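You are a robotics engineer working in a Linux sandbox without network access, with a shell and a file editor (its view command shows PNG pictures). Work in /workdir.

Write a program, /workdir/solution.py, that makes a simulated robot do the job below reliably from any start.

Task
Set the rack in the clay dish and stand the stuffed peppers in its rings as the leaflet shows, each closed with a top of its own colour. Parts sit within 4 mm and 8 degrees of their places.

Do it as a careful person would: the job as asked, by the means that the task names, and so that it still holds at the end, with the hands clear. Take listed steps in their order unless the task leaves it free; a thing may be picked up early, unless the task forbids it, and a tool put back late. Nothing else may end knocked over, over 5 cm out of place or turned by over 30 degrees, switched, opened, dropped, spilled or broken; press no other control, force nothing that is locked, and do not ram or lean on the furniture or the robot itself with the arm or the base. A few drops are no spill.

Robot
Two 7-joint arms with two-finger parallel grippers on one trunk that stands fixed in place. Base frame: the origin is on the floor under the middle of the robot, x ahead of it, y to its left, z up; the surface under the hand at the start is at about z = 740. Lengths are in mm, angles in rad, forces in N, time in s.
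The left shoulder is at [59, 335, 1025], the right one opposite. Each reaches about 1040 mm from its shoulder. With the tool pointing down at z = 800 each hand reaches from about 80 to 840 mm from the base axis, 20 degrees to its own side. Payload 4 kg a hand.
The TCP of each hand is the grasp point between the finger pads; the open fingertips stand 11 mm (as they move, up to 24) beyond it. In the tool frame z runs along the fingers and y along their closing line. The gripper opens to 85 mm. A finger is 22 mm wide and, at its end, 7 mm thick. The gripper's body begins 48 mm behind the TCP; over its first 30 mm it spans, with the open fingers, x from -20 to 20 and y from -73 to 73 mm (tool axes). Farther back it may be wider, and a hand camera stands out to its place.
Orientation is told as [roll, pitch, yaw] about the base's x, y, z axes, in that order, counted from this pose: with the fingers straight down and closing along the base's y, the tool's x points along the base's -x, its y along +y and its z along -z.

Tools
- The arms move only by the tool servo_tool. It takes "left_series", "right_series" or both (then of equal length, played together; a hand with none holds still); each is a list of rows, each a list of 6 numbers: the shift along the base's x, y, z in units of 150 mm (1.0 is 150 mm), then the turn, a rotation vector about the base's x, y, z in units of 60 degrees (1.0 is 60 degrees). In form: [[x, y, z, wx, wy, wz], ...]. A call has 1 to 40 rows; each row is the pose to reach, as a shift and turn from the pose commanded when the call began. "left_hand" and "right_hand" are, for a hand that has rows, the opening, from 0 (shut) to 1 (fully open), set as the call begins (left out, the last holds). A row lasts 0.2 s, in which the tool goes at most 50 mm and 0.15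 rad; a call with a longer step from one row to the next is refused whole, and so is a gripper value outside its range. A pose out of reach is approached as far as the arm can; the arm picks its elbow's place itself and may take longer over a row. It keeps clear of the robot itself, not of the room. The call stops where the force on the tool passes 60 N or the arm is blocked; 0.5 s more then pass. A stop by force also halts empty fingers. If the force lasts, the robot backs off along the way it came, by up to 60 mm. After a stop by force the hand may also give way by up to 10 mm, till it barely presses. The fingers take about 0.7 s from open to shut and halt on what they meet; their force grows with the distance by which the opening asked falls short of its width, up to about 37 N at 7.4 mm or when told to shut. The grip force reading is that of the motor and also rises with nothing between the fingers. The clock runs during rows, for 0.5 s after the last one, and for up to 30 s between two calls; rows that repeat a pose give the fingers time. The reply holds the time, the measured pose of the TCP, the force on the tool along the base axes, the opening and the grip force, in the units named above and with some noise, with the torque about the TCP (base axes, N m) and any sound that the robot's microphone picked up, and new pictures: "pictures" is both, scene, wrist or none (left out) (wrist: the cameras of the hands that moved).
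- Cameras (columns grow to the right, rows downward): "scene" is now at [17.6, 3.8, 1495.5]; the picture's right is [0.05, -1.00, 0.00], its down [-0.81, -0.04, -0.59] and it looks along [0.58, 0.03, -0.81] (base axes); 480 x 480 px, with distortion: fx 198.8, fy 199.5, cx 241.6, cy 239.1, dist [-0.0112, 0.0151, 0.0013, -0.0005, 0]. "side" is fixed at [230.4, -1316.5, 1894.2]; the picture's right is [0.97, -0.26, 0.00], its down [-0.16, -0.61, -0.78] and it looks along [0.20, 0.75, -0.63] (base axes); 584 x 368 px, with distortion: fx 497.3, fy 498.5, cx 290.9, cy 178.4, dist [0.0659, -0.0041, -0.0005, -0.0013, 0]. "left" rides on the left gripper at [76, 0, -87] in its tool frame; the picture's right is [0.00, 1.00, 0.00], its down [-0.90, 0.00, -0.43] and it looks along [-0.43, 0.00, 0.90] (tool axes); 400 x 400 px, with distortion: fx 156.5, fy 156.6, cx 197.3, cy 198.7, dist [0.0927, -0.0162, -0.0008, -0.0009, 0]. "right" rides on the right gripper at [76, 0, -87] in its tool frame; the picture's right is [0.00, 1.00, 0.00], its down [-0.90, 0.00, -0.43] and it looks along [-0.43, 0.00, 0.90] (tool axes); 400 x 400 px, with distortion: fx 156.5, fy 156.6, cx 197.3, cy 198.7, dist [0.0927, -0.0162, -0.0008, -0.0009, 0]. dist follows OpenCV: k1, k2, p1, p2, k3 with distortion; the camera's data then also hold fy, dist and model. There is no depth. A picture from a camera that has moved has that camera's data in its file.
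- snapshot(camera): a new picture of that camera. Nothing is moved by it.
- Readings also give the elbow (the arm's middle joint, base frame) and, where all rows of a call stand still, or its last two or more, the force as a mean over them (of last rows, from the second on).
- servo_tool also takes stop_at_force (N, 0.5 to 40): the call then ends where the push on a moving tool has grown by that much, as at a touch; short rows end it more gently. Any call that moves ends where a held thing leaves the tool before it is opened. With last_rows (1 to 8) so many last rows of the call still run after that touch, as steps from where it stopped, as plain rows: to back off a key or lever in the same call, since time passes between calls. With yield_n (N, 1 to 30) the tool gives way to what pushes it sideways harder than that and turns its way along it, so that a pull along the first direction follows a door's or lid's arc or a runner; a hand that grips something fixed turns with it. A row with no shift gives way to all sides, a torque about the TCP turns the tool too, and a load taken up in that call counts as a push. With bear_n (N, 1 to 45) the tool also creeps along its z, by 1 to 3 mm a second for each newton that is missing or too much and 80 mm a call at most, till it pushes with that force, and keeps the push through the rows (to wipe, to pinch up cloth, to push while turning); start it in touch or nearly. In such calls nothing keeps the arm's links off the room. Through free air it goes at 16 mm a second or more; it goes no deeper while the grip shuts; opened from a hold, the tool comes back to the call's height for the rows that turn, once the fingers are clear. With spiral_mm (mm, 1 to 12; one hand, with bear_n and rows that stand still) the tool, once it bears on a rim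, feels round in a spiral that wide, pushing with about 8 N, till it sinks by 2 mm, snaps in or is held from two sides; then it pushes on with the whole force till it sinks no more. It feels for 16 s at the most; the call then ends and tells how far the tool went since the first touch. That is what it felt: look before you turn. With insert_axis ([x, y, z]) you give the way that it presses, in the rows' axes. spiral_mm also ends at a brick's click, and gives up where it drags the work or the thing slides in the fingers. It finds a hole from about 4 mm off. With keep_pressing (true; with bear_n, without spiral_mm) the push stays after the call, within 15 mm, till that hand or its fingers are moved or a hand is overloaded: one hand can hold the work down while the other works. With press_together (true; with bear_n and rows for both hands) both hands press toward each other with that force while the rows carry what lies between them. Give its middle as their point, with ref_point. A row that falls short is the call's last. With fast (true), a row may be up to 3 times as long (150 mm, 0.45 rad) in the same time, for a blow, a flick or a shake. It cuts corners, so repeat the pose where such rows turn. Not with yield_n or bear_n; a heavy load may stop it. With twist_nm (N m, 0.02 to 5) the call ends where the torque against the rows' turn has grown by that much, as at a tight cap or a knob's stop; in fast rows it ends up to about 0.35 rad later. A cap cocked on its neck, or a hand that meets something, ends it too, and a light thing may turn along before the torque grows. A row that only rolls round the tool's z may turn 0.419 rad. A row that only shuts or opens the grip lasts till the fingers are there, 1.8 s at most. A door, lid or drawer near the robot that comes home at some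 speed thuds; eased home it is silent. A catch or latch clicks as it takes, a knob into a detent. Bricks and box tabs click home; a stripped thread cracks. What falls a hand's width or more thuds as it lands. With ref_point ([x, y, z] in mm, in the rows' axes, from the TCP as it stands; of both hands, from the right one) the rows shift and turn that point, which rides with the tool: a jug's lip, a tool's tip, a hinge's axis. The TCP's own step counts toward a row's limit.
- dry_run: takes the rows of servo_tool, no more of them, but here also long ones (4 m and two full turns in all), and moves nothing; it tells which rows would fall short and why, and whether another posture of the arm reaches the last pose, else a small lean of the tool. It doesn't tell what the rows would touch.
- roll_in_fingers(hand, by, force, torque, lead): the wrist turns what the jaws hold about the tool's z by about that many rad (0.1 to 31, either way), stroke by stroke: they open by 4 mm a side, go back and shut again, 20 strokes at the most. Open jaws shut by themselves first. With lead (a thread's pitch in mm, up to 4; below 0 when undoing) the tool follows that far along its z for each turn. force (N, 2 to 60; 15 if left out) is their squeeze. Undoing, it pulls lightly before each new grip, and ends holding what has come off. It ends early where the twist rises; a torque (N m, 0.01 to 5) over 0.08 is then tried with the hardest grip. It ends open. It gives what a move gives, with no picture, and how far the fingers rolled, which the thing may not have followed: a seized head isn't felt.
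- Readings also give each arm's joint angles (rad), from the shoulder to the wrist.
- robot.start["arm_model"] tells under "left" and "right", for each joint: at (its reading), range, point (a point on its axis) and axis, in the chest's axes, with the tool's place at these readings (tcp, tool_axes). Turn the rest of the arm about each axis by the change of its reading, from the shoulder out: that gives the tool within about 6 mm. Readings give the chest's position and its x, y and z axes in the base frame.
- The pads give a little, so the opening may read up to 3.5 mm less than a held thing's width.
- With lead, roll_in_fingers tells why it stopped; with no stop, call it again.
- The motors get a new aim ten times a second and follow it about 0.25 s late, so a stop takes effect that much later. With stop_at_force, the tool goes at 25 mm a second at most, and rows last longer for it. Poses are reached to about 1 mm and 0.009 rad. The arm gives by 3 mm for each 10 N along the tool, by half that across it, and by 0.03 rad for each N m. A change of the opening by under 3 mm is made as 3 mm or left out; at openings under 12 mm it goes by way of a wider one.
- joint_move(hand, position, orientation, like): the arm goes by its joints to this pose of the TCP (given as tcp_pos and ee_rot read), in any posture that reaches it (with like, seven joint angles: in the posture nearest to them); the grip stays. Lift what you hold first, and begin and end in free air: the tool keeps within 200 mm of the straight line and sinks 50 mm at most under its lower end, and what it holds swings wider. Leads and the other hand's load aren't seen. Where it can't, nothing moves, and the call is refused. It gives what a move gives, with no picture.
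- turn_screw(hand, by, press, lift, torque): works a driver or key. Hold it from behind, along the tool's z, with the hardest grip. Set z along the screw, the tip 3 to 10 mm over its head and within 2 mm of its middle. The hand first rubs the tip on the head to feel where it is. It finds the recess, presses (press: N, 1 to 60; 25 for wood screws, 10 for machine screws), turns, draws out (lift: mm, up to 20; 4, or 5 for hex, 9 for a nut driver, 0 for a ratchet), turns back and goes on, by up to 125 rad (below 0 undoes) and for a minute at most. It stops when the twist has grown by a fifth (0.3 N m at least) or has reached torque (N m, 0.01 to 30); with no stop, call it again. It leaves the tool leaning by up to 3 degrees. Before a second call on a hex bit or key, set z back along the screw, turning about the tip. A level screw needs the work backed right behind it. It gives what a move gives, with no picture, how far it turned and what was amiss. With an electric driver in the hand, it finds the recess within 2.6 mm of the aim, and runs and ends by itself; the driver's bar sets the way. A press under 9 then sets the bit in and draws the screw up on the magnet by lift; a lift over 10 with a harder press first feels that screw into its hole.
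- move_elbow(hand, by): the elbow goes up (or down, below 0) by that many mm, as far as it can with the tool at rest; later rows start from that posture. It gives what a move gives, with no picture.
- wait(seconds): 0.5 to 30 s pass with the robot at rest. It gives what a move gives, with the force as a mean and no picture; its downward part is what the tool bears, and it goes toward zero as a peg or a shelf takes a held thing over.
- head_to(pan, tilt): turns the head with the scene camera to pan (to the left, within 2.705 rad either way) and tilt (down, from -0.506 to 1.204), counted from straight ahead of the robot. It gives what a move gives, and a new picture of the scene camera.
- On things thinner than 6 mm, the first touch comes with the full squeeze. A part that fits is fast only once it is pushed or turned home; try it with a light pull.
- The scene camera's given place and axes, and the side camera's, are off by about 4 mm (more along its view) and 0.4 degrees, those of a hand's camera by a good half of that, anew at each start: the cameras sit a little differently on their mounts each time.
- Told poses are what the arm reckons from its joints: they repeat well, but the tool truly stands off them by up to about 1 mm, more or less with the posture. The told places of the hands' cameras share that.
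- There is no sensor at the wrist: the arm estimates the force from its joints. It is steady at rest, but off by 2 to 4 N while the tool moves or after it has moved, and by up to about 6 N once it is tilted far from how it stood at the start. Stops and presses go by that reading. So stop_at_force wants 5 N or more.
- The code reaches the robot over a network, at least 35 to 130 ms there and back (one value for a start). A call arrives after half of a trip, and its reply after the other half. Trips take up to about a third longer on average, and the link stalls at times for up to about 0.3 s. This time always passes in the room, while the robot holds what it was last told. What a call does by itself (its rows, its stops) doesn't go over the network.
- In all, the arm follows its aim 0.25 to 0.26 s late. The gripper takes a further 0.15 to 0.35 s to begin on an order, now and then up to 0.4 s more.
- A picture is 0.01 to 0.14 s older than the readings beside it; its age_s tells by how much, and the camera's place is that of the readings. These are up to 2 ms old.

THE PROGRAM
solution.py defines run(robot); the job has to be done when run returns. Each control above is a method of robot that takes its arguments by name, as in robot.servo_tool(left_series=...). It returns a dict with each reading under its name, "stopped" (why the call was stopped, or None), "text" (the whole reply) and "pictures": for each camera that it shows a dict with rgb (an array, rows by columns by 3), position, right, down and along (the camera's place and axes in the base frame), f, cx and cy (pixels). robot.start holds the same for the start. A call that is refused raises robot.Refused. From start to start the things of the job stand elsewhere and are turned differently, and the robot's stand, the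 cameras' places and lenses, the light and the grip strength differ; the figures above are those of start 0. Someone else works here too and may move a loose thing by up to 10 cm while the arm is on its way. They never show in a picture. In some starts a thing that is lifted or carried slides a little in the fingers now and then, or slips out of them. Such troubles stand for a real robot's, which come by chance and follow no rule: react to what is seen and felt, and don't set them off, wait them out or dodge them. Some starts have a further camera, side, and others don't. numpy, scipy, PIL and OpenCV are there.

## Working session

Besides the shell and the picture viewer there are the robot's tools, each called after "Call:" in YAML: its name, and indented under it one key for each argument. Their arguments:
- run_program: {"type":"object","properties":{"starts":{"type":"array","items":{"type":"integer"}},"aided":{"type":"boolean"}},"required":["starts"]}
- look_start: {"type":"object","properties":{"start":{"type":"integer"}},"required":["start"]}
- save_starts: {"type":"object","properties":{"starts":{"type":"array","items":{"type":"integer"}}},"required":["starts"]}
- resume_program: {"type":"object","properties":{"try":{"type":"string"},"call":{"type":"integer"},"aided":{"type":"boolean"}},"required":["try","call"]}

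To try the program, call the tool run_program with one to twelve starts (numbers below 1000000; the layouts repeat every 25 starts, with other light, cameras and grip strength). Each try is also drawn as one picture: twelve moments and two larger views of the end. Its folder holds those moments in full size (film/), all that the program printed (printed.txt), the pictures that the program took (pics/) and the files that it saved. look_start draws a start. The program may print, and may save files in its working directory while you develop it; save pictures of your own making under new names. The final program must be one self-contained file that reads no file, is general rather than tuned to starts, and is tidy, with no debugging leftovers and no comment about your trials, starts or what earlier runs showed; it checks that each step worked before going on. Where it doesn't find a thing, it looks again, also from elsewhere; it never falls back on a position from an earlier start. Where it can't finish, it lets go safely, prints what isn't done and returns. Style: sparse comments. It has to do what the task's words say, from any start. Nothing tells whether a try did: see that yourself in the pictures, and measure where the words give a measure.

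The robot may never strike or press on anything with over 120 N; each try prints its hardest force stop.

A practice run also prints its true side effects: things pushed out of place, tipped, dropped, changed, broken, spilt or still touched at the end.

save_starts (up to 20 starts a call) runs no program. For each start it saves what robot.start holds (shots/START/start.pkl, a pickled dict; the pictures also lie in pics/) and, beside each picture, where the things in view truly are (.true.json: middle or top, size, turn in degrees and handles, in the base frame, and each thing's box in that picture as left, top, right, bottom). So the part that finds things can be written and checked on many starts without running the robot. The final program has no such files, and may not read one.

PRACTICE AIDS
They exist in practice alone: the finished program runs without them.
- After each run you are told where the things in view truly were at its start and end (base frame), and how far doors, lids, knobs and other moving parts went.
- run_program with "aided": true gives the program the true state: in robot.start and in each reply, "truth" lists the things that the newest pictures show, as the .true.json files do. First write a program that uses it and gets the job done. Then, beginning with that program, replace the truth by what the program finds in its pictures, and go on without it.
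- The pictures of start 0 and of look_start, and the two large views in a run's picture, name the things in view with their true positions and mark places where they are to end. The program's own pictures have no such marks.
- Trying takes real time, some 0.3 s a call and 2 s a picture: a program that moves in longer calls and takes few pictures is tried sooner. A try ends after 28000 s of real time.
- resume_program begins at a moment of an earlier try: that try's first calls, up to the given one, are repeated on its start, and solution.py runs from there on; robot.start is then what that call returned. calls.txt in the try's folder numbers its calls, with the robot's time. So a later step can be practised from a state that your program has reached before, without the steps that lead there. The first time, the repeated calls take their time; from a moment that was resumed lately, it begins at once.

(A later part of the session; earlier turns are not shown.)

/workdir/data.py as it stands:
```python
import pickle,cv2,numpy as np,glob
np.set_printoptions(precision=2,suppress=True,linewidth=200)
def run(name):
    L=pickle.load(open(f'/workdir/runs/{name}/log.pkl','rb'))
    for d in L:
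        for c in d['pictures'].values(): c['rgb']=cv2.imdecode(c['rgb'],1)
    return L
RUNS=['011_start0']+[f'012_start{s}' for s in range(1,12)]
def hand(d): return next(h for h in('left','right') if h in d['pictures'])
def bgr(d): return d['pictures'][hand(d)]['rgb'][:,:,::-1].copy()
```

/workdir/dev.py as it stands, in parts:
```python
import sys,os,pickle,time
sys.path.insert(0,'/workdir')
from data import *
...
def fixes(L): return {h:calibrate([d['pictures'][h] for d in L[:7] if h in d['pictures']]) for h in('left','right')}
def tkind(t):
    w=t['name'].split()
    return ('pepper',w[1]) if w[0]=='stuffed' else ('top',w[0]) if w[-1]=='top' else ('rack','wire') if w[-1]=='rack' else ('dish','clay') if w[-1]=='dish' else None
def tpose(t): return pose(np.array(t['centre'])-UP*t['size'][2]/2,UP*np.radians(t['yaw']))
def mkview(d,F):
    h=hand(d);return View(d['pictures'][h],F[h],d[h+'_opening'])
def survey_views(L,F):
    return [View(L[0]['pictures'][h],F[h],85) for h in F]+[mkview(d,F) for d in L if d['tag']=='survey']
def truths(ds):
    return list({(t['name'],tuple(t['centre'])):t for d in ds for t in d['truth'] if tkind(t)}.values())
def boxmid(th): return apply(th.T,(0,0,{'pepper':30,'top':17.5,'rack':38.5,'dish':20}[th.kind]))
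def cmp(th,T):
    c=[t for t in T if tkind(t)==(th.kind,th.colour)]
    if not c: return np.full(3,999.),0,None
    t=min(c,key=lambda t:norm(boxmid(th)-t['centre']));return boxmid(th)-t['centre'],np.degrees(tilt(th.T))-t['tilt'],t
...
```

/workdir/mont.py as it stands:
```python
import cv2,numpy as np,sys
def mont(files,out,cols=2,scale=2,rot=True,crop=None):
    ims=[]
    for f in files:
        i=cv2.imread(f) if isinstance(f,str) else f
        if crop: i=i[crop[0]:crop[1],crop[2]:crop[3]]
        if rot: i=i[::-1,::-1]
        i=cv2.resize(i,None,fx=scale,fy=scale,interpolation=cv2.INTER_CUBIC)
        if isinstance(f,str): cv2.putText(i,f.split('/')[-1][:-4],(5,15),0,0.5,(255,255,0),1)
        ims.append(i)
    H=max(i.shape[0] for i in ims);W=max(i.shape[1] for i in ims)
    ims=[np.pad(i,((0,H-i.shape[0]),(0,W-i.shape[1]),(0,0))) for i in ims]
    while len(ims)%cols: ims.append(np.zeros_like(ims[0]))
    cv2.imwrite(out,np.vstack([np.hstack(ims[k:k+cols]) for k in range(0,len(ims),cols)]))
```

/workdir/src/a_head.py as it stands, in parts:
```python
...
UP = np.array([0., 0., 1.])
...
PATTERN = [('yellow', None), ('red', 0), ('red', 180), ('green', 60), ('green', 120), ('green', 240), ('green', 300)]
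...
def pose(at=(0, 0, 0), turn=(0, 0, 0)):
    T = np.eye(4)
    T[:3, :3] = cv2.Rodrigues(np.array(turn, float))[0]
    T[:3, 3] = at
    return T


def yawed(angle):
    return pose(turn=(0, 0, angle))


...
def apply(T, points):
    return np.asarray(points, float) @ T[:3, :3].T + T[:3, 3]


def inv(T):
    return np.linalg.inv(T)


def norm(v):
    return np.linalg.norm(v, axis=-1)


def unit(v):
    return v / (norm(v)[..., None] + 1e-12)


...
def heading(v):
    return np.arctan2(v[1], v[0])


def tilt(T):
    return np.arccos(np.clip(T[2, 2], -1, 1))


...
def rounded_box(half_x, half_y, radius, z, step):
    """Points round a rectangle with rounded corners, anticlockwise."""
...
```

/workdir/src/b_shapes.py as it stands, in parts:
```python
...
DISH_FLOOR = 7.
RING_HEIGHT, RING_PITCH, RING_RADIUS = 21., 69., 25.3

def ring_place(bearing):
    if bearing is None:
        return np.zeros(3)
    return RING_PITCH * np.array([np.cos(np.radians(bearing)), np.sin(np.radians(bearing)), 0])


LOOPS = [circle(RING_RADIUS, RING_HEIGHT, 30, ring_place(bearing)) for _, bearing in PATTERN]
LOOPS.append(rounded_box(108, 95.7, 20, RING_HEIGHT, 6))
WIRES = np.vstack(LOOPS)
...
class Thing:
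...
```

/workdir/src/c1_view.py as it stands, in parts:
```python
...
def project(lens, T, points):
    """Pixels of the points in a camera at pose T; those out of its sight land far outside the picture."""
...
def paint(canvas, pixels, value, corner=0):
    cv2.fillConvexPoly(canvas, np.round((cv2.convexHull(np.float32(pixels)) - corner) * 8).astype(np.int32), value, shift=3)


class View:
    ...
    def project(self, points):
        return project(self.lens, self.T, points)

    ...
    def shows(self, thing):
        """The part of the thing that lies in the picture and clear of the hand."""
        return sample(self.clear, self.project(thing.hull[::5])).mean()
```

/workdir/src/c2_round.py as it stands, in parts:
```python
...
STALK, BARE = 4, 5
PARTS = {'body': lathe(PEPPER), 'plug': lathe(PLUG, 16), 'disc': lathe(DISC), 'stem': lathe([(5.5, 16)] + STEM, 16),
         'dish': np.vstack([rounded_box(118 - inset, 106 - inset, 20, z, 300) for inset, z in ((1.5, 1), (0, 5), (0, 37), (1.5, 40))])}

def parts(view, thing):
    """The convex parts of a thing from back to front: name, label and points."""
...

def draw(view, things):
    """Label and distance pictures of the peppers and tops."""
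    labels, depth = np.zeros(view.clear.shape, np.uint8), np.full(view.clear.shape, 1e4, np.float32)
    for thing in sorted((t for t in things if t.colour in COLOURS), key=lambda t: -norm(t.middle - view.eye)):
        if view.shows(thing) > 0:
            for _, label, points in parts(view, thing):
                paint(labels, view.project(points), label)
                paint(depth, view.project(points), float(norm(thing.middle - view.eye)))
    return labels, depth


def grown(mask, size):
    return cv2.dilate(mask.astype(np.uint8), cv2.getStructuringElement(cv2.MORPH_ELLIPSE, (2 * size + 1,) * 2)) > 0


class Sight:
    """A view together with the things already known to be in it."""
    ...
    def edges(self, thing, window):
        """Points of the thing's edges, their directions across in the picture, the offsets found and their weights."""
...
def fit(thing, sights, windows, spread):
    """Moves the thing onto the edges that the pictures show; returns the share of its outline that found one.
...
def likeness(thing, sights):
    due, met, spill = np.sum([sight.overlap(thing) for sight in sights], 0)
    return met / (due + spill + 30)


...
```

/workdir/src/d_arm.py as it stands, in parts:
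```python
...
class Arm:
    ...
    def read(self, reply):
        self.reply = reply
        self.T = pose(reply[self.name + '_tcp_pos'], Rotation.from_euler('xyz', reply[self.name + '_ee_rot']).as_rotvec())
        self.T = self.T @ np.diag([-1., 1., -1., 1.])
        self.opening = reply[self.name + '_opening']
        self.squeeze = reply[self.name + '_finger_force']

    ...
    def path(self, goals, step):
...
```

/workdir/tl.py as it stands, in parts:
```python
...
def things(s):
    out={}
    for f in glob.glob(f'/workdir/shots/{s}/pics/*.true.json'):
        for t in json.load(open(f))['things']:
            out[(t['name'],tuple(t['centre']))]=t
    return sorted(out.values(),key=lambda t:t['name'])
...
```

```bash
cd /workdir && cat > /tmp/v1.py <<'E'
import sys;sys.path.insert(0,'/workdir')
from dev import *
L=run(RUNS[1])
print([(i,d['tag'],d['thing'] and d['thing'][0][0]) for i,d in enumerate(L)][:40])
idx=[i for i,d in enumerate(L) if d['thing'] and d['thing'][0] in('rack','dish')][:9]
pe=[i for i,d in enumerate(L) if d['thing'] and d['thing'][0]=='pepper' and d['tag'] in('lift','aim','over','after')][20:24]
to=[i for i,d in enumerate(L) if d['thing'] and d['thing'][0]=='top' and d['tag'] in('lift','aim','over','after')][16:20]
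ims=[]
for i in idx[:8]+pe+to:
    im=bgr(L[i])[:300];cv2.putText(im,L[i]['tag'],(5,15),0,.5,(255,255,0),1);ims.append(im)
mont(ims,'/tmp/m.png',4,1,False)
E
python /tmp/v1.py
```

```text
[(0, 'start', None), (1, 'survey', None), (2, 'survey', None), (3, 'survey', None), (4, 'survey', None), (5, 'survey', None), (6, 'survey', None), (7, 'scene', None), (8, 'dish', 'd'), (9, 'look1', 'r'), (10, 'look2', 'r'), (11, 'pre', 'r'), (12, 'lift', 'r'), (13, 'aim', 'r'), (14, 'over', 'r'), (15, 'down', 'r'), (16, 'after', 'r'), (17, 'look1', 'p'), (18, 'look2', 'p'), (19, 'pre', 'p'), (20, 'lift', 'p'), (21, 'aim', 'p'), (22, 'over', 'p'), (23, 'after', 'p'), (24, 'look1', 'p'), (25, 'look2', 'p'), (26, 'pre', 'p'), (27, 'lift', 'p'), (28, 'aim', 'p'), (29, 'over', 'p'), (30, 'after', 'p'), (31, 'look1', 'p'), (32, 'look2', 'p'), (33, 'pre', 'p'), (34, 'lift', 'p'), (35, 'aim', 'p'), (36, 'over', 'p'), (37, 'after', 'p'), (38, 'look1', 'p'), (39, 'look2', 'p')]
```

View /tmp/m.png

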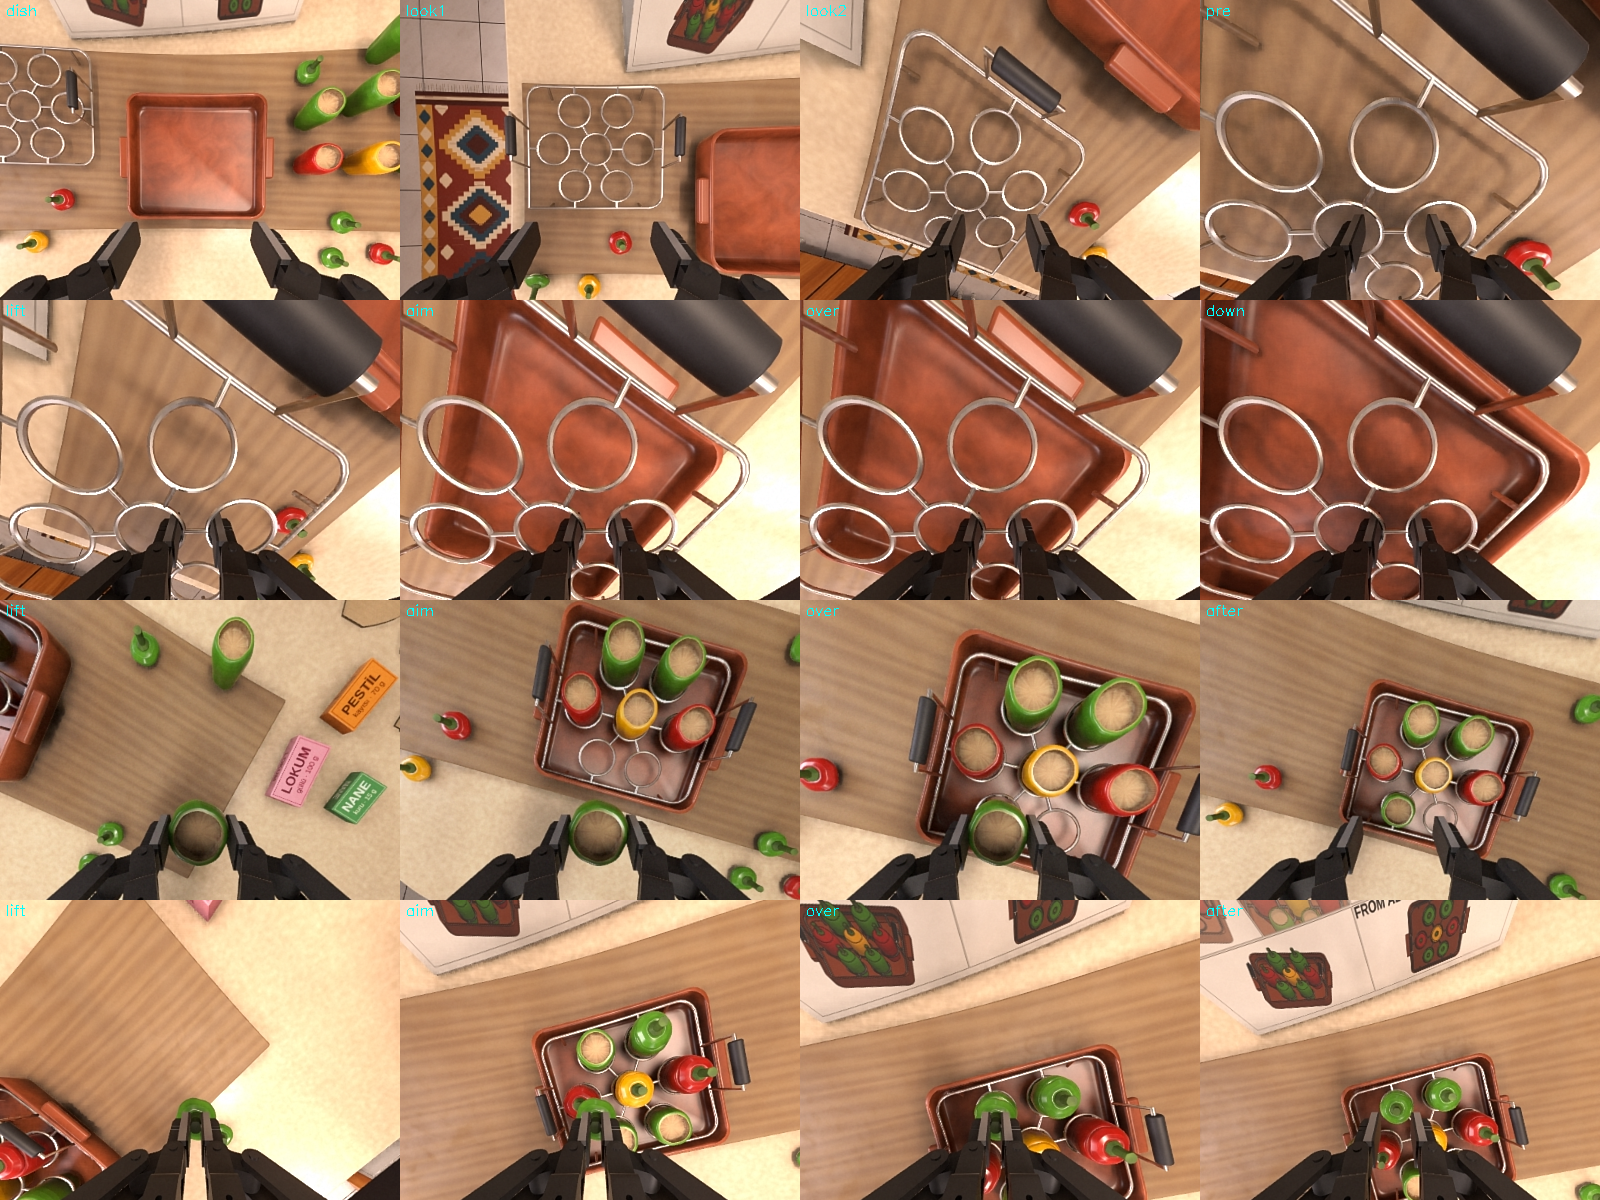

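```bash
cd /workdir && cat > /tmp/t7.py <<'E'
import sys;sys.path.insert(0,'/workdir')
from dev import *
from collections import defaultdict
R=defaultdict(list);rng=np.random.default_rng(0)
def err(th,t):
    e=boxmid(th)-t['centre'];return [*e,(np.degrees(heading(th.T[:3,0]))-t['yaw']+90)%180-90,np.degrees(tilt(th.T))-t['tilt']]
for s in range(12):
    L=run(RUNS[s]);F=fixes(L);SV=survey_views(L,F)
    for i,d in enumerate(L):
        if not d['thing'] or not d['pictures'] or d['tag']=='scene': continue
        k=d['thing'][0];tr=truths([d])
        known=[Thing(*tkind(x),tpose(x)) for x in tr if tkind(x)[1] in COLOURS]
        for kind in('dish','rack'):
            t=[x for x in tr if tkind(x)[0]==kind]
            if not t: continue
            t=t[0]
            if k not in('rack','dish') and (d['tag'] not in('aim','after') or i%3): continue
            v=mkview(d,F);th=Thing(kind,'clay' if kind=='dish' else 'wire',tpose(t))
            if v.shows(th)<.4: continue
            for name,spread in(('lvl',(8,.3,.003,.1)),('free',(8,8,.05,.1))):
                th.T=pose((*rng.normal(0,2,2),0))@tpose(t)@yawed(rng.normal(0,.02))
                sup=fit(th,[Sight(v,known)],(8,6,4,3,2),spread)
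                R[kind,k,d['tag'],name].append([sup,*err(th,t)])
for k,v in sorted(R.items()): v=np.array(v);print(k,len(v),'med',np.median(v,0),'sd',v.std(0))
E
python /tmp/t7.py
```

```text
('dish', 'dish', 'dish', 'free') 14 med [ 0.97  0.61 -0.92 -2.27  0.05  1.3 ] sd [0.04 1.34 0.65 1.18 0.38 0.55]
('dish', 'dish', 'dish', 'lvl') 14 med [ 0.95  0.47 -0.7  -0.02 -0.    0.04] sd [0.04 0.91 0.66 0.02 0.24 0.01]
('dish', 'pepper', 'after', 'free') 23 med [ 0.98  0.39 -0.73  0.52  0.01  0.46] sd [0.03 0.8  1.03 2.   0.25 0.34]
('dish', 'pepper', 'after', 'lvl') 23 med [ 0.98  0.5  -0.56 -0.   -0.05  0.01] sd [0.04 0.76 1.05 0.03 0.25 0.01]
('dish', 'pepper', 'aim', 'free') 35 med [ 0.96  0.38 -0.1  -0.55  0.1   0.68] sd [0.03 1.04 1.18 1.01 0.39 0.56]
('dish', 'pepper', 'aim', 'lvl') 35 med [ 0.95  0.26 -0.19 -0.01  0.15  0.03] sd [0.04 0.83 1.28 0.03 0.23 0.02]
('dish', 'rack', 'after', 'free') 12 med [ 0.97  0.98 -0.97 -2.87 -0.04  0.58] sd [0.03 0.86 0.7  0.94 0.27 0.33]
('dish', 'rack', 'after', 'lvl') 12 med [ 0.97  0.7  -1.28 -0.12 -0.02  0.04] sd [0.04 0.53 0.68 0.03 0.18 0.01]
('dish', 'rack', 'aim', 'free') 12 med [ 0.85  0.65 -0.43 -1.21 -0.09  2.07] sd [0.04 2.22 2.24 1.32 0.6  1.28]
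('dish', 'rack', 'aim', 'lvl') 12 med [ 0.8   0.08  0.67 -0.1   0.16  0.03] sd [0.05 0.86 1.49 0.06 0.2  0.03]
('dish', 'rack', 'down', 'free') 5 med [ 0.94  0.37 -0.98 -1.78 -0.11  0.54] sd [0.04 1.23 1.27 0.93 0.14 0.23]
('dish', 'rack', 'down', 'lvl') 5 med [ 0.9   0.06 -0.24 -0.01 -0.03  0.  ] sd [0.05 1.36 1.65 0.01 0.14 0.  ]
('dish', 'rack', 'look1', 'free') 7 med [ 0.94  0.47 -0.15  1.01  0.33  0.59] sd [0.06 0.79 0.85 1.27 0.3  0.17]
('dish', 'rack', 'look1', 'lvl') 7 med [ 0.94  1.02 -0.8   0.   -0.01  0.01] sd [0.07 0.45 0.64 0.   0.34 0.  ]
('dish', 'rack', 'over', 'free') 12 med [ 0.78 -0.04  0.7  -1.52 -0.24  2.42] sd [0.05 2.6  2.94 1.19 0.91 1.27]
('dish', 'rack', 'over', 'lvl') 12 med [ 0.7  -0.32  0.08 -0.11 -0.09  0.03] sd [0.06 1.52 0.91 0.07 0.31 0.02]
('dish', 'top', 'after', 'free') 23 med [ 0.98  0.72 -0.57 -0.78  0.06  0.86] sd [0.05 1.12 1.48 1.74 0.43 0.53]
('dish', 'top', 'after', 'lvl') 23 med [ 0.96  0.5  -0.4  -0.01  0.01  0.02] sd [0.05 1.43 1.49 0.02 0.33 0.01]
('dish', 'top', 'aim', 'free') 17 med [ 0.94  0.29 -0.78 -0.28  0.05  0.5 ] sd [0.05 1.19 1.46 1.39 0.31 0.39]
('dish', 'top', 'aim', 'lvl') 17 med [ 0.95 -0.02 -0.9  -0.01  0.1   0.04] sd [0.03 0.88 1.17 0.03 0.2  0.02]
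('rack', 'dish', 'dish', 'free') 12 med [ 0.93  1.56  3.05  0.86 -0.03  0.19] sd [0.03 1.01 1.09 0.74 0.11 0.09]
('rack', 'dish', 'dish', 'lvl') 12 med [ 0.93  1.87  3.46  0.04 -0.09  0.03] sd [0.03 1.32 1.02 0.06 0.13 0.03]
('rack', 'pepper', 'after', 'free') 24 med [ 0.78 -0.33  0.57  0.86  0.06  0.64] sd [0.09 0.83 1.12 0.85 0.22 0.35]
('rack', 'pepper', 'after', 'lvl') 24 med [ 0.78 -0.36  0.64  0.05 -0.    0.01] sd [0.09 0.82 1.08 0.1  0.22 0.59]
('rack', 'pepper', 'aim', 'free') 35 med [0.89 0.63 0.98 1.42 0.08 0.38] sd [0.05 0.75 1.11 0.76 0.26 0.2 ]
('rack', 'pepper', 'aim', 'lvl') 35 med [0.91 0.74 1.37 0.25 0.09 0.07] sd [0.05 0.96 1.15 0.14 0.24 0.47]
('rack', 'rack', 'after', 'free') 12 med [ 0.95 -0.17  1.01  0.6   0.07  0.12] sd [0.01 0.83 0.87 0.53 0.24 0.05]
('rack', 'rack', 'after', 'lvl') 12 med [ 0.95 -0.19  1.14  0.2   0.07  0.02] sd [0.04 0.86 0.76 0.13 0.24 0.77]
('rack', 'rack', 'aim', 'free') 12 med [ 0.92 -0.26  0.8   2.64 -0.03  0.37] sd [0.02 0.76 0.85 0.54 0.41 0.14]
('rack', 'rack', 'aim', 'lvl') 12 med [ 0.83 -0.47  1.11  0.85  0.08  0.16] sd [0.13 0.84 1.16 0.1  0.47 0.85]
('rack', 'rack', 'down', 'free') 12 med [ 0.92 -0.59  0.96  2.26  0.18  0.25] sd [0.02 0.76 0.74 0.43 0.28 0.26]
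('rack', 'rack', 'down', 'lvl') 12 med [ 0.85 -0.62  1.24  0.91  0.26  0.15] sd [0.07 0.84 0.96 0.15 0.36 0.97]
('rack', 'rack', 'lift', 'free') 13 med [ 0.91 -0.31  0.49  2.67 -0.2   0.28] sd [0.04 0.7  0.76 0.63 0.31 0.13]
('rack', 'rack', 'lift', 'lvl') 13 med [ 0.78 -0.28  0.7   0.86  0.03  0.15] sd [0.1  0.66 1.22 0.22 0.35 0.82]
('rack', 'rack', 'look1', 'free') 14 med [0.96 0.9  0.06 0.97 0.01 0.18] sd [0.05 0.61 0.98 0.54 0.17 0.29]
('rack', 'rack', 'look1', 'lvl') 14 med [ 0.96  1.16 -0.04  0.16  0.07  0.03] sd [0.06 0.73 1.24 0.12 0.15 1.34]
('rack', 'rack', 'look2', 'free') 14 med [ 0.95 -0.24  0.35  1.66 -0.04  0.25] sd [0.04 0.73 0.79 0.47 0.22 0.3 ]
('rack', 'rack', 'look2', 'lvl') 14 med [ 0.96 -0.21  0.34  0.49 -0.05  0.06] sd [0.09 0.74 1.32 0.19 0.16 1.38]
('rack', 'rack', 'lost', 'free') 1 med [ 0.94 -0.12  0.23  0.59 -0.08  0.13] sd [0. 0. 0. 0. 0. 0.]
('rack', 'rack', 'lost', 'lvl') 1 med [ 0.94 -0.14  0.38  0.17 -0.08  0.04] sd [0. 0. 0. 0. 0. 0.]
('rack', 'rack', 'over', 'free') 12 med [ 0.91 -0.52  0.96  2.81 -0.06  0.39] sd [0.02 0.66 0.77 0.6  0.34 0.16]
('rack', 'rack', 'over', 'lvl') 12 med [ 0.8  -0.58  1.08  0.9  -0.04  0.17] sd [0.13 0.71 1.05 0.14 0.37 0.85]
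('rack', 'rack', 'pre', 'free') 13 med [ 0.94 -0.22  0.4   2.47  0.07  0.23] sd [0.03 0.64 0.88 0.49 0.2  0.21]
('rack', 'rack', 'pre', 'lvl') 13 med [ 0.87 -0.19  0.63  0.98  0.09  0.17] sd [0.07 0.6  1.38 0.25 0.11 1.08]
('rack', 'top', 'after', 'free') 23 med [0.73 0.2  0.32 0.09 0.15 0.53] sd [0.11 1.12 1.2  0.92 0.26 0.49]
('rack', 'top', 'after', 'lvl') 23 med [ 0.7  -0.13  0.36 -0.    0.14  0.02] sd [0.1  1.02 1.24 0.06 0.21 0.02]
('rack', 'top', 'aim', 'free') 17 med [ 0.77  1.38 -0.32  1.33  0.18  0.31] sd [0.09 0.82 1.39 0.52 0.23 0.23]
('rack', 'top', 'aim', 'lvl') 17 med [ 0.79  1.39 -0.05  0.14  0.09  0.03] sd [0.08 0.95 1.69 0.06 0.21 0.02]
```

```bash
cd /workdir && cat > /tmp/t8.py <<'E'
import sys;sys.path.insert(0,'/workdir')
from dev import *
A={'rack':[],'dish':[]}
for s in range(12):
    L=run(RUNS[s]);F=fixes(L)
    for i,d in enumerate(L[:24]):
        if not d['pictures'] or d['tag'] in('scene','start'): continue
        tr=truths([d]);known=[Thing(*tkind(x),tpose(x)) for x in tr if tkind(x)[1] in COLOURS]
        for kind in A:
            t=[x for x in tr if tkind(x)[0]==kind]
            if not t or t[0]['tilt']>0: continue
            v=mkview(d,F);th=Thing(kind,'clay' if kind=='dish' else 'wire',tpose(t[0]))
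            if v.shows(th)<.5: continue
            if kind=='dish' and d['tag'] in('aim','over','down') and i<17: continue
            P,N,o,w=Sight(v,known).edges(th,3)
            px=v.project(P);sl=np.stack([((v.project(P+e)-px)*N).sum(1) for e in np.eye(3)],1);size=1/norm(sl)
            u=unit(sl)@th.T[:3,:3];q=apply(inv(th.T),P)
            if kind=='rack':
                C=np.array([ring_place(b) for _,b in PATTERN]);k=norm(q[:,None,:2]-C[None,:,:2]);j=k.argmin(1);ring=k.min(1)<26
                rad=unit((q-C[j])*(1,1,0))
                J=np.c_[u[:,2]*ring,(u*unit(C[j])).sum(1)*ring,(u*rad).sum(1)*ring,u[:,2]*~ring,u[:,0]*np.sign(q[:,0])*~ring,u[:,1]*np.sign(q[:,1])*~ring]
            else:
                hi=q[:,2]>20
                J=np.c_[u[:,2]*hi,u[:,0]*np.sign(q[:,0])*hi,u[:,1]*np.sign(q[:,1])*hi,u[:,2]*~hi,u[:,0]*np.sign(q[:,0])*~hi,u[:,1]*np.sign(q[:,1])*~hi,size]
            A[kind].append(np.c_[J,unit(sl)[:,:2],o*size,w])
for k,v in A.items():
    v=np.vstack(v);J,o,w=v[:,:-2],v[:,-2],v[:,-1]
    r=least_squares(lambda x:np.r_[(J@x-o)*w,x*.5],np.zeros(J.shape[1]),loss='cauchy');print(k,len(v),r.x,np.median(abs(o)),np.median(abs(J@r.x-o)))
E
python /tmp/t8.py
```

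```text
rack 30250 [ 2.98 -0.65 -0.3   3.12 -0.95 -0.83  0.22  0.66] 1.117168584253522 0.6976557581970366
dish 7774 [-1.68  0.22  0.38  1.69 -0.59  0.08  0.02  0.82 -0.17] 0.8625149541419801 0.7636726609644768
```

```bash
cd /workdir && sed -i 's/RING_HEIGHT, RING_PITCH, RING_RADIUS = 21., 69., 25.3/RING_HEIGHT, RING_PITCH, RING_RADIUS = 24., 68.4, 25./; s/rounded_box(108, 95.7, 20, RING_HEIGHT, 6)/rounded_box(107, 94.9, 20, RING_HEIGHT, 6)/' src/b_shapes.py && sed -i 's/for inset, z in ((1.5, 1), (0, 5), (0, 37), (1.5, 40))/for inset, z in ((2, 2.7), (0, 6), (0, 35.5), (1.2, 38.3))/' src/c2_round.py && python /tmp/t8.py && python /tmp/t7.py | grep free
cat > /tmp/t9.py <<'E'
import sys;sys.path.insert(0,'/workdir')
from dev import *
from collections import defaultdict
from scipy.spatial.transform import Rotation
R=defaultdict(list);rng=np.random.default_rng(0)
def tcp(d):
    h=hand(d);return pose(d[h+'_tcp_pos'],Rotation.from_euler('xyz',d[h+'_ee_rot']).as_rotvec())@np.diag([-1.,1,-1,1])
for s in range(12):
    L=run(RUNS[s]);F=fixes(L)
    for i,d in enumerate(L):
        if d['tag']=='pre': G=inv(tcp(d))@d['thing'][2]
        if d['tag'] not in('lift','aim','over','pre') or d['thing'][1] not in COLOURS: continue
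        kind,col,_=d['thing'];th=Thing(kind,col,tcp(d)@G);tr=truths([d]);e0,_,t=cmp(th,tr)
        if norm(e0)>15: 
            print(s,i,'gone',d['tag'],th,round(likeness(th,[Sight(mkview(d,F),[])]),2),d[hand(d)+'_opening'],d[hand(d)+'_finger_force']);continue
        known=[Thing(*tkind(x),tpose(x)) for x in tr if tkind(x)[1] in COLOURS and x is not t]
        S=[Sight(mkview(d,F),known)]
        th.T=pose(rng.normal(0,1.5,3))@th.T
        sup=fit(th,S,(6,4,3,2),(3,3,.05,.01));e,dt,_=cmp(th,[t]);X=tcp(d)[:3,0]*(1,1,0);X=unit(X);Y=np.cross(UP,X)
        R[kind,d['tag']].append([sup,likeness(th,S),e@X,e@Y,e[2],dt,e0@X,e0@Y,e0[2]])
for k,v in sorted(R.items()): v=np.array(v);print(k,len(v),'med',np.median(v,0),'sd',v.std(0),'min',v.min(0)[:2],'max',abs(v).max(0)[2:6])
E
python /tmp/t9.py
```

```text
rack 29911 [ 0.3  -0.11  0.    0.3   0.01 -0.08  0.21  0.66] 0.7058161137471443 0.6937724190455761
dish 7802 [-0.74  0.35  0.51 -0.21 -0.55  0.1  -0.05  0.85 -0.2 ] 0.9654068205788313 0.7765370498521695
('dish', 'dish', 'dish', 'free') 14 med [ 0.97  0.56 -0.94 -1.05  0.04  1.38] sd [0.04 1.18 0.68 1.19 0.37 0.52]
('dish', 'pepper', 'after', 'free') 23 med [ 0.98  0.24 -0.71  1.61  0.01  0.4 ] sd [0.04 0.8  1.01 2.11 0.19 0.33]
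('dish', 'pepper', 'aim', 'free') 35 med [ 0.97  0.43 -0.02  0.71  0.07  0.73] sd [0.04 1.42 1.13 1.11 0.47 0.88]
('dish', 'rack', 'after', 'free') 12 med [ 0.98  0.9  -1.01 -1.68 -0.04  0.47] sd [0.03 0.8  0.67 0.92 0.26 0.3 ]
('dish', 'rack', 'aim', 'free') 12 med [0.85 1.26 0.67 0.11 0.55 2.75] sd [0.03 2.04 2.4  1.31 0.6  1.17]
('dish', 'rack', 'down', 'free') 5 med [ 0.89  1.35 -0.5  -1.37  0.11  0.57] sd [0.04 1.63 1.13 1.01 0.23 0.81]
('dish', 'rack', 'look1', 'free') 7 med [0.91 0.35 2.04 1.88 0.5  1.04] sd [0.06 0.83 1.29 1.82 0.45 0.14]
('dish', 'rack', 'over', 'free') 12 med [ 0.78 -0.11  0.49 -1.47 -1.19  2.86] sd [0.05 2.72 3.05 0.85 0.86 1.35]
('dish', 'top', 'after', 'free') 23 med [ 0.97  0.68 -0.5   0.6   0.05  0.76] sd [0.05 1.11 1.43 1.74 0.44 0.5 ]
('dish', 'top', 'aim', 'free') 17 med [ 0.94  0.23 -0.78  0.97  0.06  0.51] sd [0.05 1.27 1.42 1.47 0.32 0.38]
('rack', 'dish', 'dish', 'free') 12 med [ 0.93  0.33  0.77  0.13 -0.03  0.19] sd [0.03 0.99 1.1  0.76 0.11 0.09]
('rack', 'pepper', 'after', 'free') 24 med [ 0.74  0.03  0.59 -0.04  0.07  0.6 ] sd [0.08 0.68 1.13 0.82 0.22 0.38]
('rack', 'pepper', 'aim', 'free') 35 med [0.86 0.44 0.85 0.43 0.07 0.33] sd [0.06 0.64 1.03 0.73 0.26 0.21]
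('rack', 'rack', 'after', 'free') 12 med [ 0.95 -0.07  0.51 -0.72  0.07  0.12] sd [0.01 0.64 0.8  0.51 0.23 0.05]
('rack', 'rack', 'aim', 'free') 12 med [ 0.92 -0.03  0.31  0.61 -0.05  0.35] sd [0.02 0.65 0.88 0.54 0.41 0.14]
('rack', 'rack', 'down', 'free') 11 med [ 0.92 -0.29  0.52  0.13  0.17  0.27] sd [0.02 0.49 0.6  0.32 0.29 0.11]
('rack', 'rack', 'lift', 'free') 13 med [ 0.9  -0.24  0.35  0.51 -0.21  0.28] sd [0.04 0.69 0.69 0.59 0.31 0.13]
('rack', 'rack', 'look1', 'free') 14 med [ 0.97  0.26 -0.02  0.13  0.01  0.17] sd [0.05 0.61 0.99 0.53 0.17 0.31]
('rack', 'rack', 'look2', 'free') 14 med [ 0.95 -0.17 -0.06  0.25 -0.05  0.24] sd [0.03 0.72 0.74 0.48 0.22 0.3 ]
('rack', 'rack', 'lost', 'free') 1 med [ 0.95 -0.05 -0.5  -0.6  -0.07  0.15] sd [0. 0. 0. 0. 0. 0.]
('rack', 'rack', 'over', 'free') 12 med [ 0.92 -0.2   0.24  0.7  -0.07  0.38] sd [0.02 0.56 0.75 0.58 0.34 0.16]
('rack', 'rack', 'pre', 'free') 12 med [ 0.94 -0.19  0.03  0.37  0.08  0.22] sd [0.03 0.53 0.6  0.44 0.19 0.21]
('rack', 'top', 'after', 'free') 23 med [ 0.66  0.16  0.45 -0.69  0.15  0.51] sd [0.12 0.89 1.05 1.   0.25 0.45]
('rack', 'top', 'aim', 'free') 17 med [0.72 0.65 0.24 0.2  0.16 0.3 ] sd [0.09 0.64 1.06 0.55 0.23 0.24]
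4 85 gone lift red top 0.46 6.8 0.1
5 34 gone lift red pepper 0.09 42.9 0.0
5 79 gone aim green top 0.0 6.9 0.2
8 96 gone lift green top 0.47 6.8 0.1
10 57 gone over green pepper 0.53 46.0 8.5
('pepper', 'aim') 83 med [ 0.86  0.81 -0.13  0.36 -0.55  1.6  -0.19  0.16  0.39] sd [0.1  0.06 0.73 0.84 1.12 1.07 0.45 0.64 0.55] min [0.5  0.65] max [2.15 2.4  3.96 4.57]
('pepper', 'lift') 83 med [ 0.89  0.79 -0.66  0.26 -1.46  1.89 -0.22  0.12  0.4 ] sd [0.11 0.06 0.78 0.91 0.98 0.99 0.42 0.7  0.56] min [0.47 0.6 ] max [3.47 2.16 3.68 4.34]
('pepper', 'over') 82 med [ 0.85  0.79 -0.14  0.29 -0.13  1.8  -0.23  0.11  0.35] sd [0.08 0.06 0.81 0.78 1.08 1.21 0.52 0.71 0.67] min [0.56 0.65] max [2.37 2.01 3.46 4.5 ]
('pepper', 'pre') 84 med [ 0.96  0.84 -0.1   0.37  0.06  1.96  0.    0.    0.  ] sd [0.09 0.05 0.67 0.87 0.98 1.01 0.   0.   0.  ] min [0.64 0.7 ] max [2.57 2.37 3.5  4.86]
('top', 'aim') 65 med [ 0.9   0.88  0.4   0.59 -0.78  0.86 -0.18  0.12 -0.51] sd [0.07 0.04 0.79 0.91 1.88 2.24 0.61 0.78 1.25] min [0.67 0.75] max [ 2.42  2.4   5.84 14.99]
('top', 'lift') 74 med [ 0.88  0.86 -0.08  0.33 -1.13  0.68 -0.14  0.04 -0.4 ] sd [0.06 0.04 0.88 0.78 1.63 2.11 0.85 0.87 0.86] min [0.71 0.71] max [ 2.75  2.16  4.73 15.17]
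('top', 'over') 65 med [ 0.78  0.87  2.48  0.52  0.26  0.84 -0.14  0.22 -0.5 ] sd [0.13 0.04 1.7  1.36 2.05 2.16 0.65 0.84 1.27] min [0.33 0.72] max [ 6.37  4.6   5.34 14.51]
('top', 'pre') 76 med [ 0.92  0.94 -0.24 -0.01 -0.47  0.9   0.    0.    0.  ] sd [0.06 0.04 0.84 0.74 1.32 1.96 0.   0.   0.  ] min [0.76 0.79] max [1.77 2.35 3.99 8.46]
```

```bash
cd /workdir
python - <<'E'
import sys;sys.path.insert(0,'/workdir')
from dev import *
for s in range(12):
    L=run(RUNS[s]);T={t['name']:t for d in L[:8] for t in d['truth'] if not tkind(t)}
    print(s,[(n[:12],*map(int,t['centre']),*map(int,t['size']),int(t['yaw'])) for n,t in T.items()], 'maxx',max(t['centre'][0] for t in truths(L[:8])))
print(L[7].keys())
E
```

```text
0 [] maxx 809.0
1 [] maxx 835.0
2 [] maxx 831.0
3 [] maxx 838.0
4 [] maxx 827.0
5 [] maxx 857.0
6 [] maxx 832.0
7 [] maxx 839.0
8 [] maxx 832.0
9 [] maxx 817.0
10 [] maxx 807.0
11 [] maxx 844.0
dict_keys(['stopped', 'taken', 'truth', 'pictures', 'tag', 'thing'])
```

```bash
cd /workdir && python - <<'E'
import cv2,glob
from mont import mont
fs=sorted(glob.glob('shots/*/pics/*side.png'))[:40:7]
print(fs)
mont(fs[:4],'/tmp/m.png',2,1.3,False)
E
```

```text
['shots/0/pics/000_side.png', 'shots/11/pics/000_side.png', 'shots/3/pics/000_side.png', 'shots/36/pics/000_side.png', 'shots/54/pics/000_side.png', 'shots/60/pics/000_side.png']
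```

View /tmp/m.png

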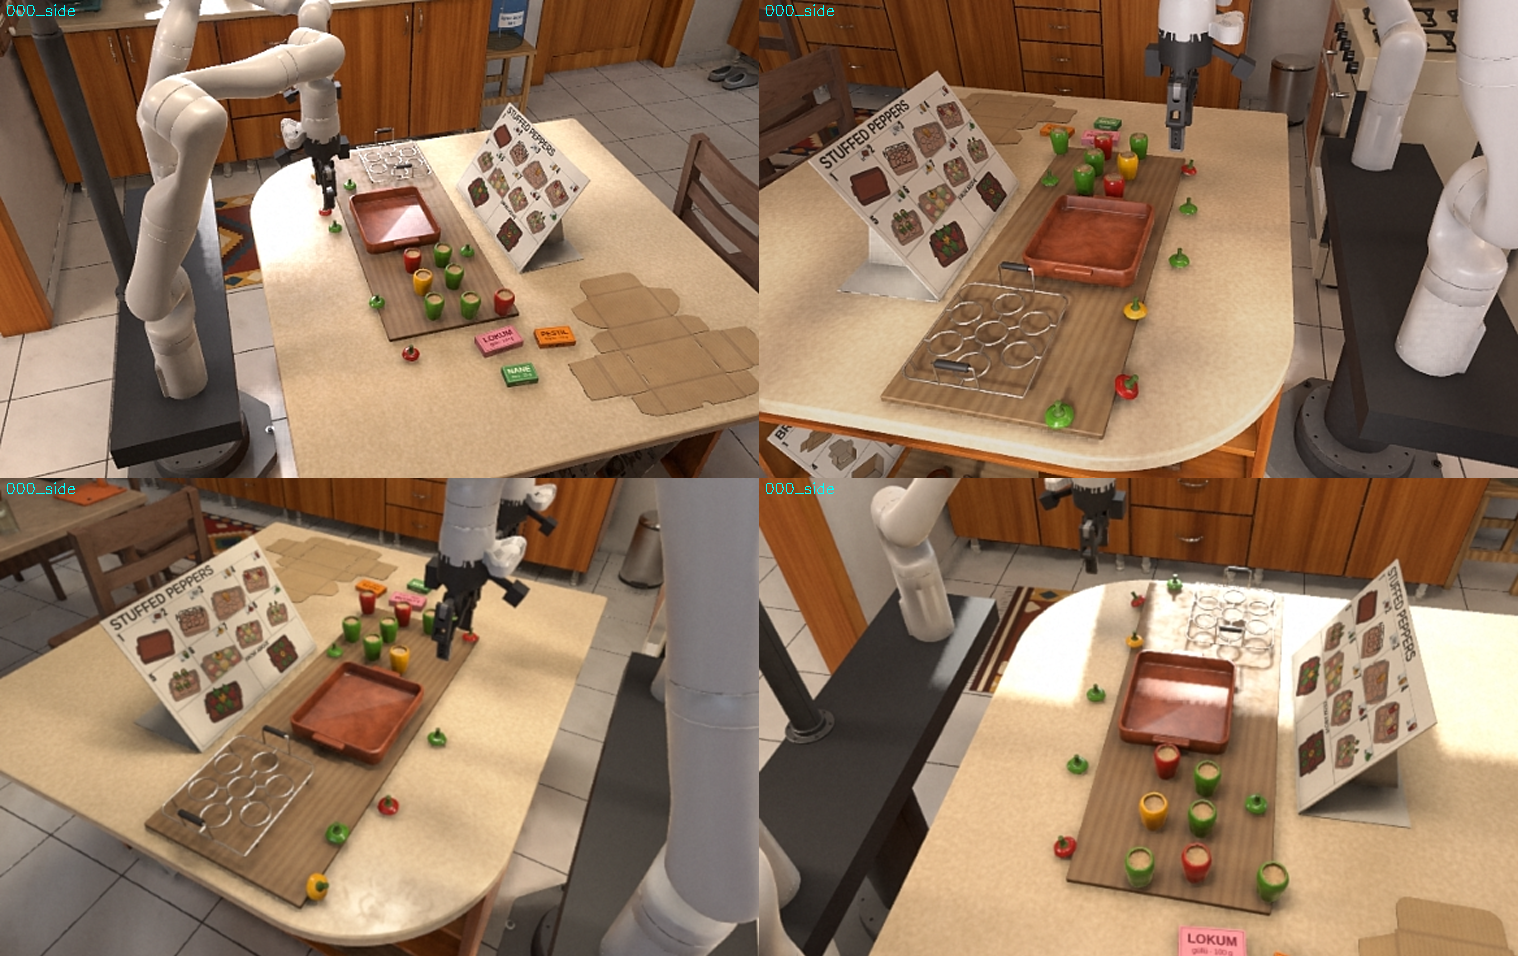

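```bash
cd /workdir && python - <<'E'
import re
p='src/c2_round.py';s=open(p).read()
old=s[s.index("def draw(view, things):"):s.index("def grown(")]
new='''def blinds(kind):
    """The dish's wall or the rack's grips in small convex pieces, which may hide a pepper or a top."""
    if kind == 'rack':
        return [np.array(list(itertools.product((x - 7, x + 7), (-26, 26), (62, 76))), float) for x in (-109, 109)]
    rings = [rounded_box(118 - inset, 106 - inset, 20, z, 40) for inset, z in ((0, 0), (0, 40), (6, 40))]
    return [np.vstack([ring[[k - 1, k]] for ring in rings]) for k in range(len(rings[0]))]


BLINDS = {kind: blinds(kind) for kind in ('dish', 'rack')}


def draw(view, things):
    """Label and distance pictures of the things."""
    pieces = []
    for thing in things:
        if thing.kind in BLINDS:
            pieces += [(norm(points.mean(0) - view.eye), BARE, points) for points in (apply(thing.T, b) for b in BLINDS[thing.kind])]
        elif view.shows(thing) > 0:
            pieces += [(norm(thing.middle - view.eye), label, points) for _, label, points in parts(view, thing)]
    labels, depth = np.zeros(view.clear.shape, np.uint8), np.full(view.clear.shape, 1e4, np.float32)
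    for distance, label, points in sorted(pieces, key=lambda piece: -piece[0]):
        pixels = view.project(points)
        if abs(pixels).max() < 900:
            paint(labels, pixels, label)
            paint(depth, pixels, float(distance))
    return labels, depth


'''
s=s.replace(old,new);open(p,'w').write(s)
E
cat > /tmp/t10.py <<'E'
import sys;sys.path.insert(0,'/workdir')
from dev import *
from collections import defaultdict
R=defaultdict(list);rng=np.random.default_rng(0);t0=time.time()
for s in range(12):
    L=run(RUNS[s]);F=fixes(L)
    for i,d in enumerate(L):
        if d['tag'] not in('aim','after','final') or i<17: continue
        tr=truths([d]);v=mkview(d,F);all_=[(Thing(*tkind(x),tpose(x)),x) for x in tr]
        if not any(t.kind=='dish' for t,_ in all_): continue
        dish=[t for t,_ in all_ if t.kind=='dish'][0]
        for th,x in all_:
            if th.colour not in COLOURS or norm((th.middle-dish.middle)[:2])>90 or x['tilt']>2 or x['centre'][2]>835 or v.shows(th)<.8: continue
            if th.kind=='pepper' and (x['centre'][2]>792 or any(o.kind=='top' and norm(o.middle-th.middle)<40 for o,_ in all_)): continue
            if i%2 and d['tag']!='final': continue
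            S=[Sight(v,[o for o,_ in all_ if o is not th])];g=Thing(th.kind,th.colour,pose((*rng.normal(0,1.5,2),0))@th.T)
            sup=fit(g,S,(6,4,3,2),(4,.5,.01,.01) if th.kind=='pepper' else (4,2,.15,.01));e,dt,_=cmp(g,[x]);X=unit((th.middle-v.eye)*(1,1,0));sl=norm((th.middle-v.eye)[:2])/(v.eye-th.middle)[2]
            R[th.kind,th.colour,'steep' if sl<.3 else 'slant'].append([sup,likeness(g,S),e[0],e[1],e@X,e[2],dt])
for k,v in sorted(R.items()): v=np.array(v);print(k,len(v),'med',np.median(v,0),'sd',v.std(0),'p3',np.percentile(v,3,0)[:2])
print(time.time()-t0)
E
python /tmp/t10.py
```

```text
('pepper', 'green', 'slant') 121 med [0.83 0.79 0.47 0.35 0.5  0.05 0.19] sd [0.07 0.09 0.8  1.15 1.09 0.04 0.06] p3 [0.65 0.6 ]
('pepper', 'green', 'steep') 78 med [ 0.88  0.72 -0.02 -0.13 -0.35  0.05  0.09] sd [0.07 0.11 0.91 1.17 0.95 0.05 0.04] p3 [0.73 0.48]
('pepper', 'red', 'slant') 79 med [0.78 0.86 0.64 0.24 1.12 0.09 0.17] sd [0.08 0.05 1.06 1.43 1.29 0.04 0.06] p3 [0.62 0.76]
('pepper', 'red', 'steep') 56 med [ 0.85  0.77  0.1  -0.23 -0.29  0.07  0.08] sd [0.11 0.07 0.95 1.1  0.97 0.06 0.04] p3 [0.6  0.65]
('pepper', 'yellow', 'slant') 36 med [ 0.88  0.77  0.42 -0.11  0.19  0.01  0.17] sd [0.08 0.13 0.82 1.49 1.41 0.06 0.07] p3 [0.7  0.39]
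('pepper', 'yellow', 'steep') 44 med [ 0.91  0.62 -0.09 -0.09 -0.62 -0.01  0.07] sd [0.12 0.08 0.91 1.24 1.18 0.04 0.03] p3 [0.58 0.45]
('top', 'green', 'slant') 51 med [ 0.58  0.95 -0.34  0.48 -0.62  0.54  2.39] sd [0.11 0.02 1.41 1.19 1.57 0.31 2.19] p3 [0.48 0.91]
('top', 'green', 'steep') 35 med [ 0.86  0.97  0.5   0.73 -1.33  0.63  2.8 ] sd [0.11 0.01 1.23 1.47 1.14 0.16 1.84] p3 [0.61 0.94]
('top', 'red', 'slant') 41 med [ 0.58  0.92 -0.58 -0.09 -0.98  0.44  1.69] sd [0.11 0.02 1.3  1.75 1.63 0.29 1.76] p3 [0.44 0.87]
('top', 'red', 'steep') 16 med [ 0.9   0.94  0.14  0.42 -1.19  0.43  2.03] sd [0.09 0.01 1.1  1.22 0.99 0.21 0.78] p3 [0.71 0.92]
('top', 'yellow', 'slant') 17 med [ 0.62  0.95  0.18  0.49 -1.51  0.79  4.43] sd [0.11 0.01 1.59 1.75 1.91 0.27 2.69] p3 [0.49 0.93]
('top', 'yellow', 'steep') 29 med [ 0.79  0.96 -0.63  0.42 -1.88  0.77  4.46] sd [0.09 0.01 1.34 1.79 0.83 0.26 1.5 ] p3 [0.65 0.95]
15.317714929580688
```

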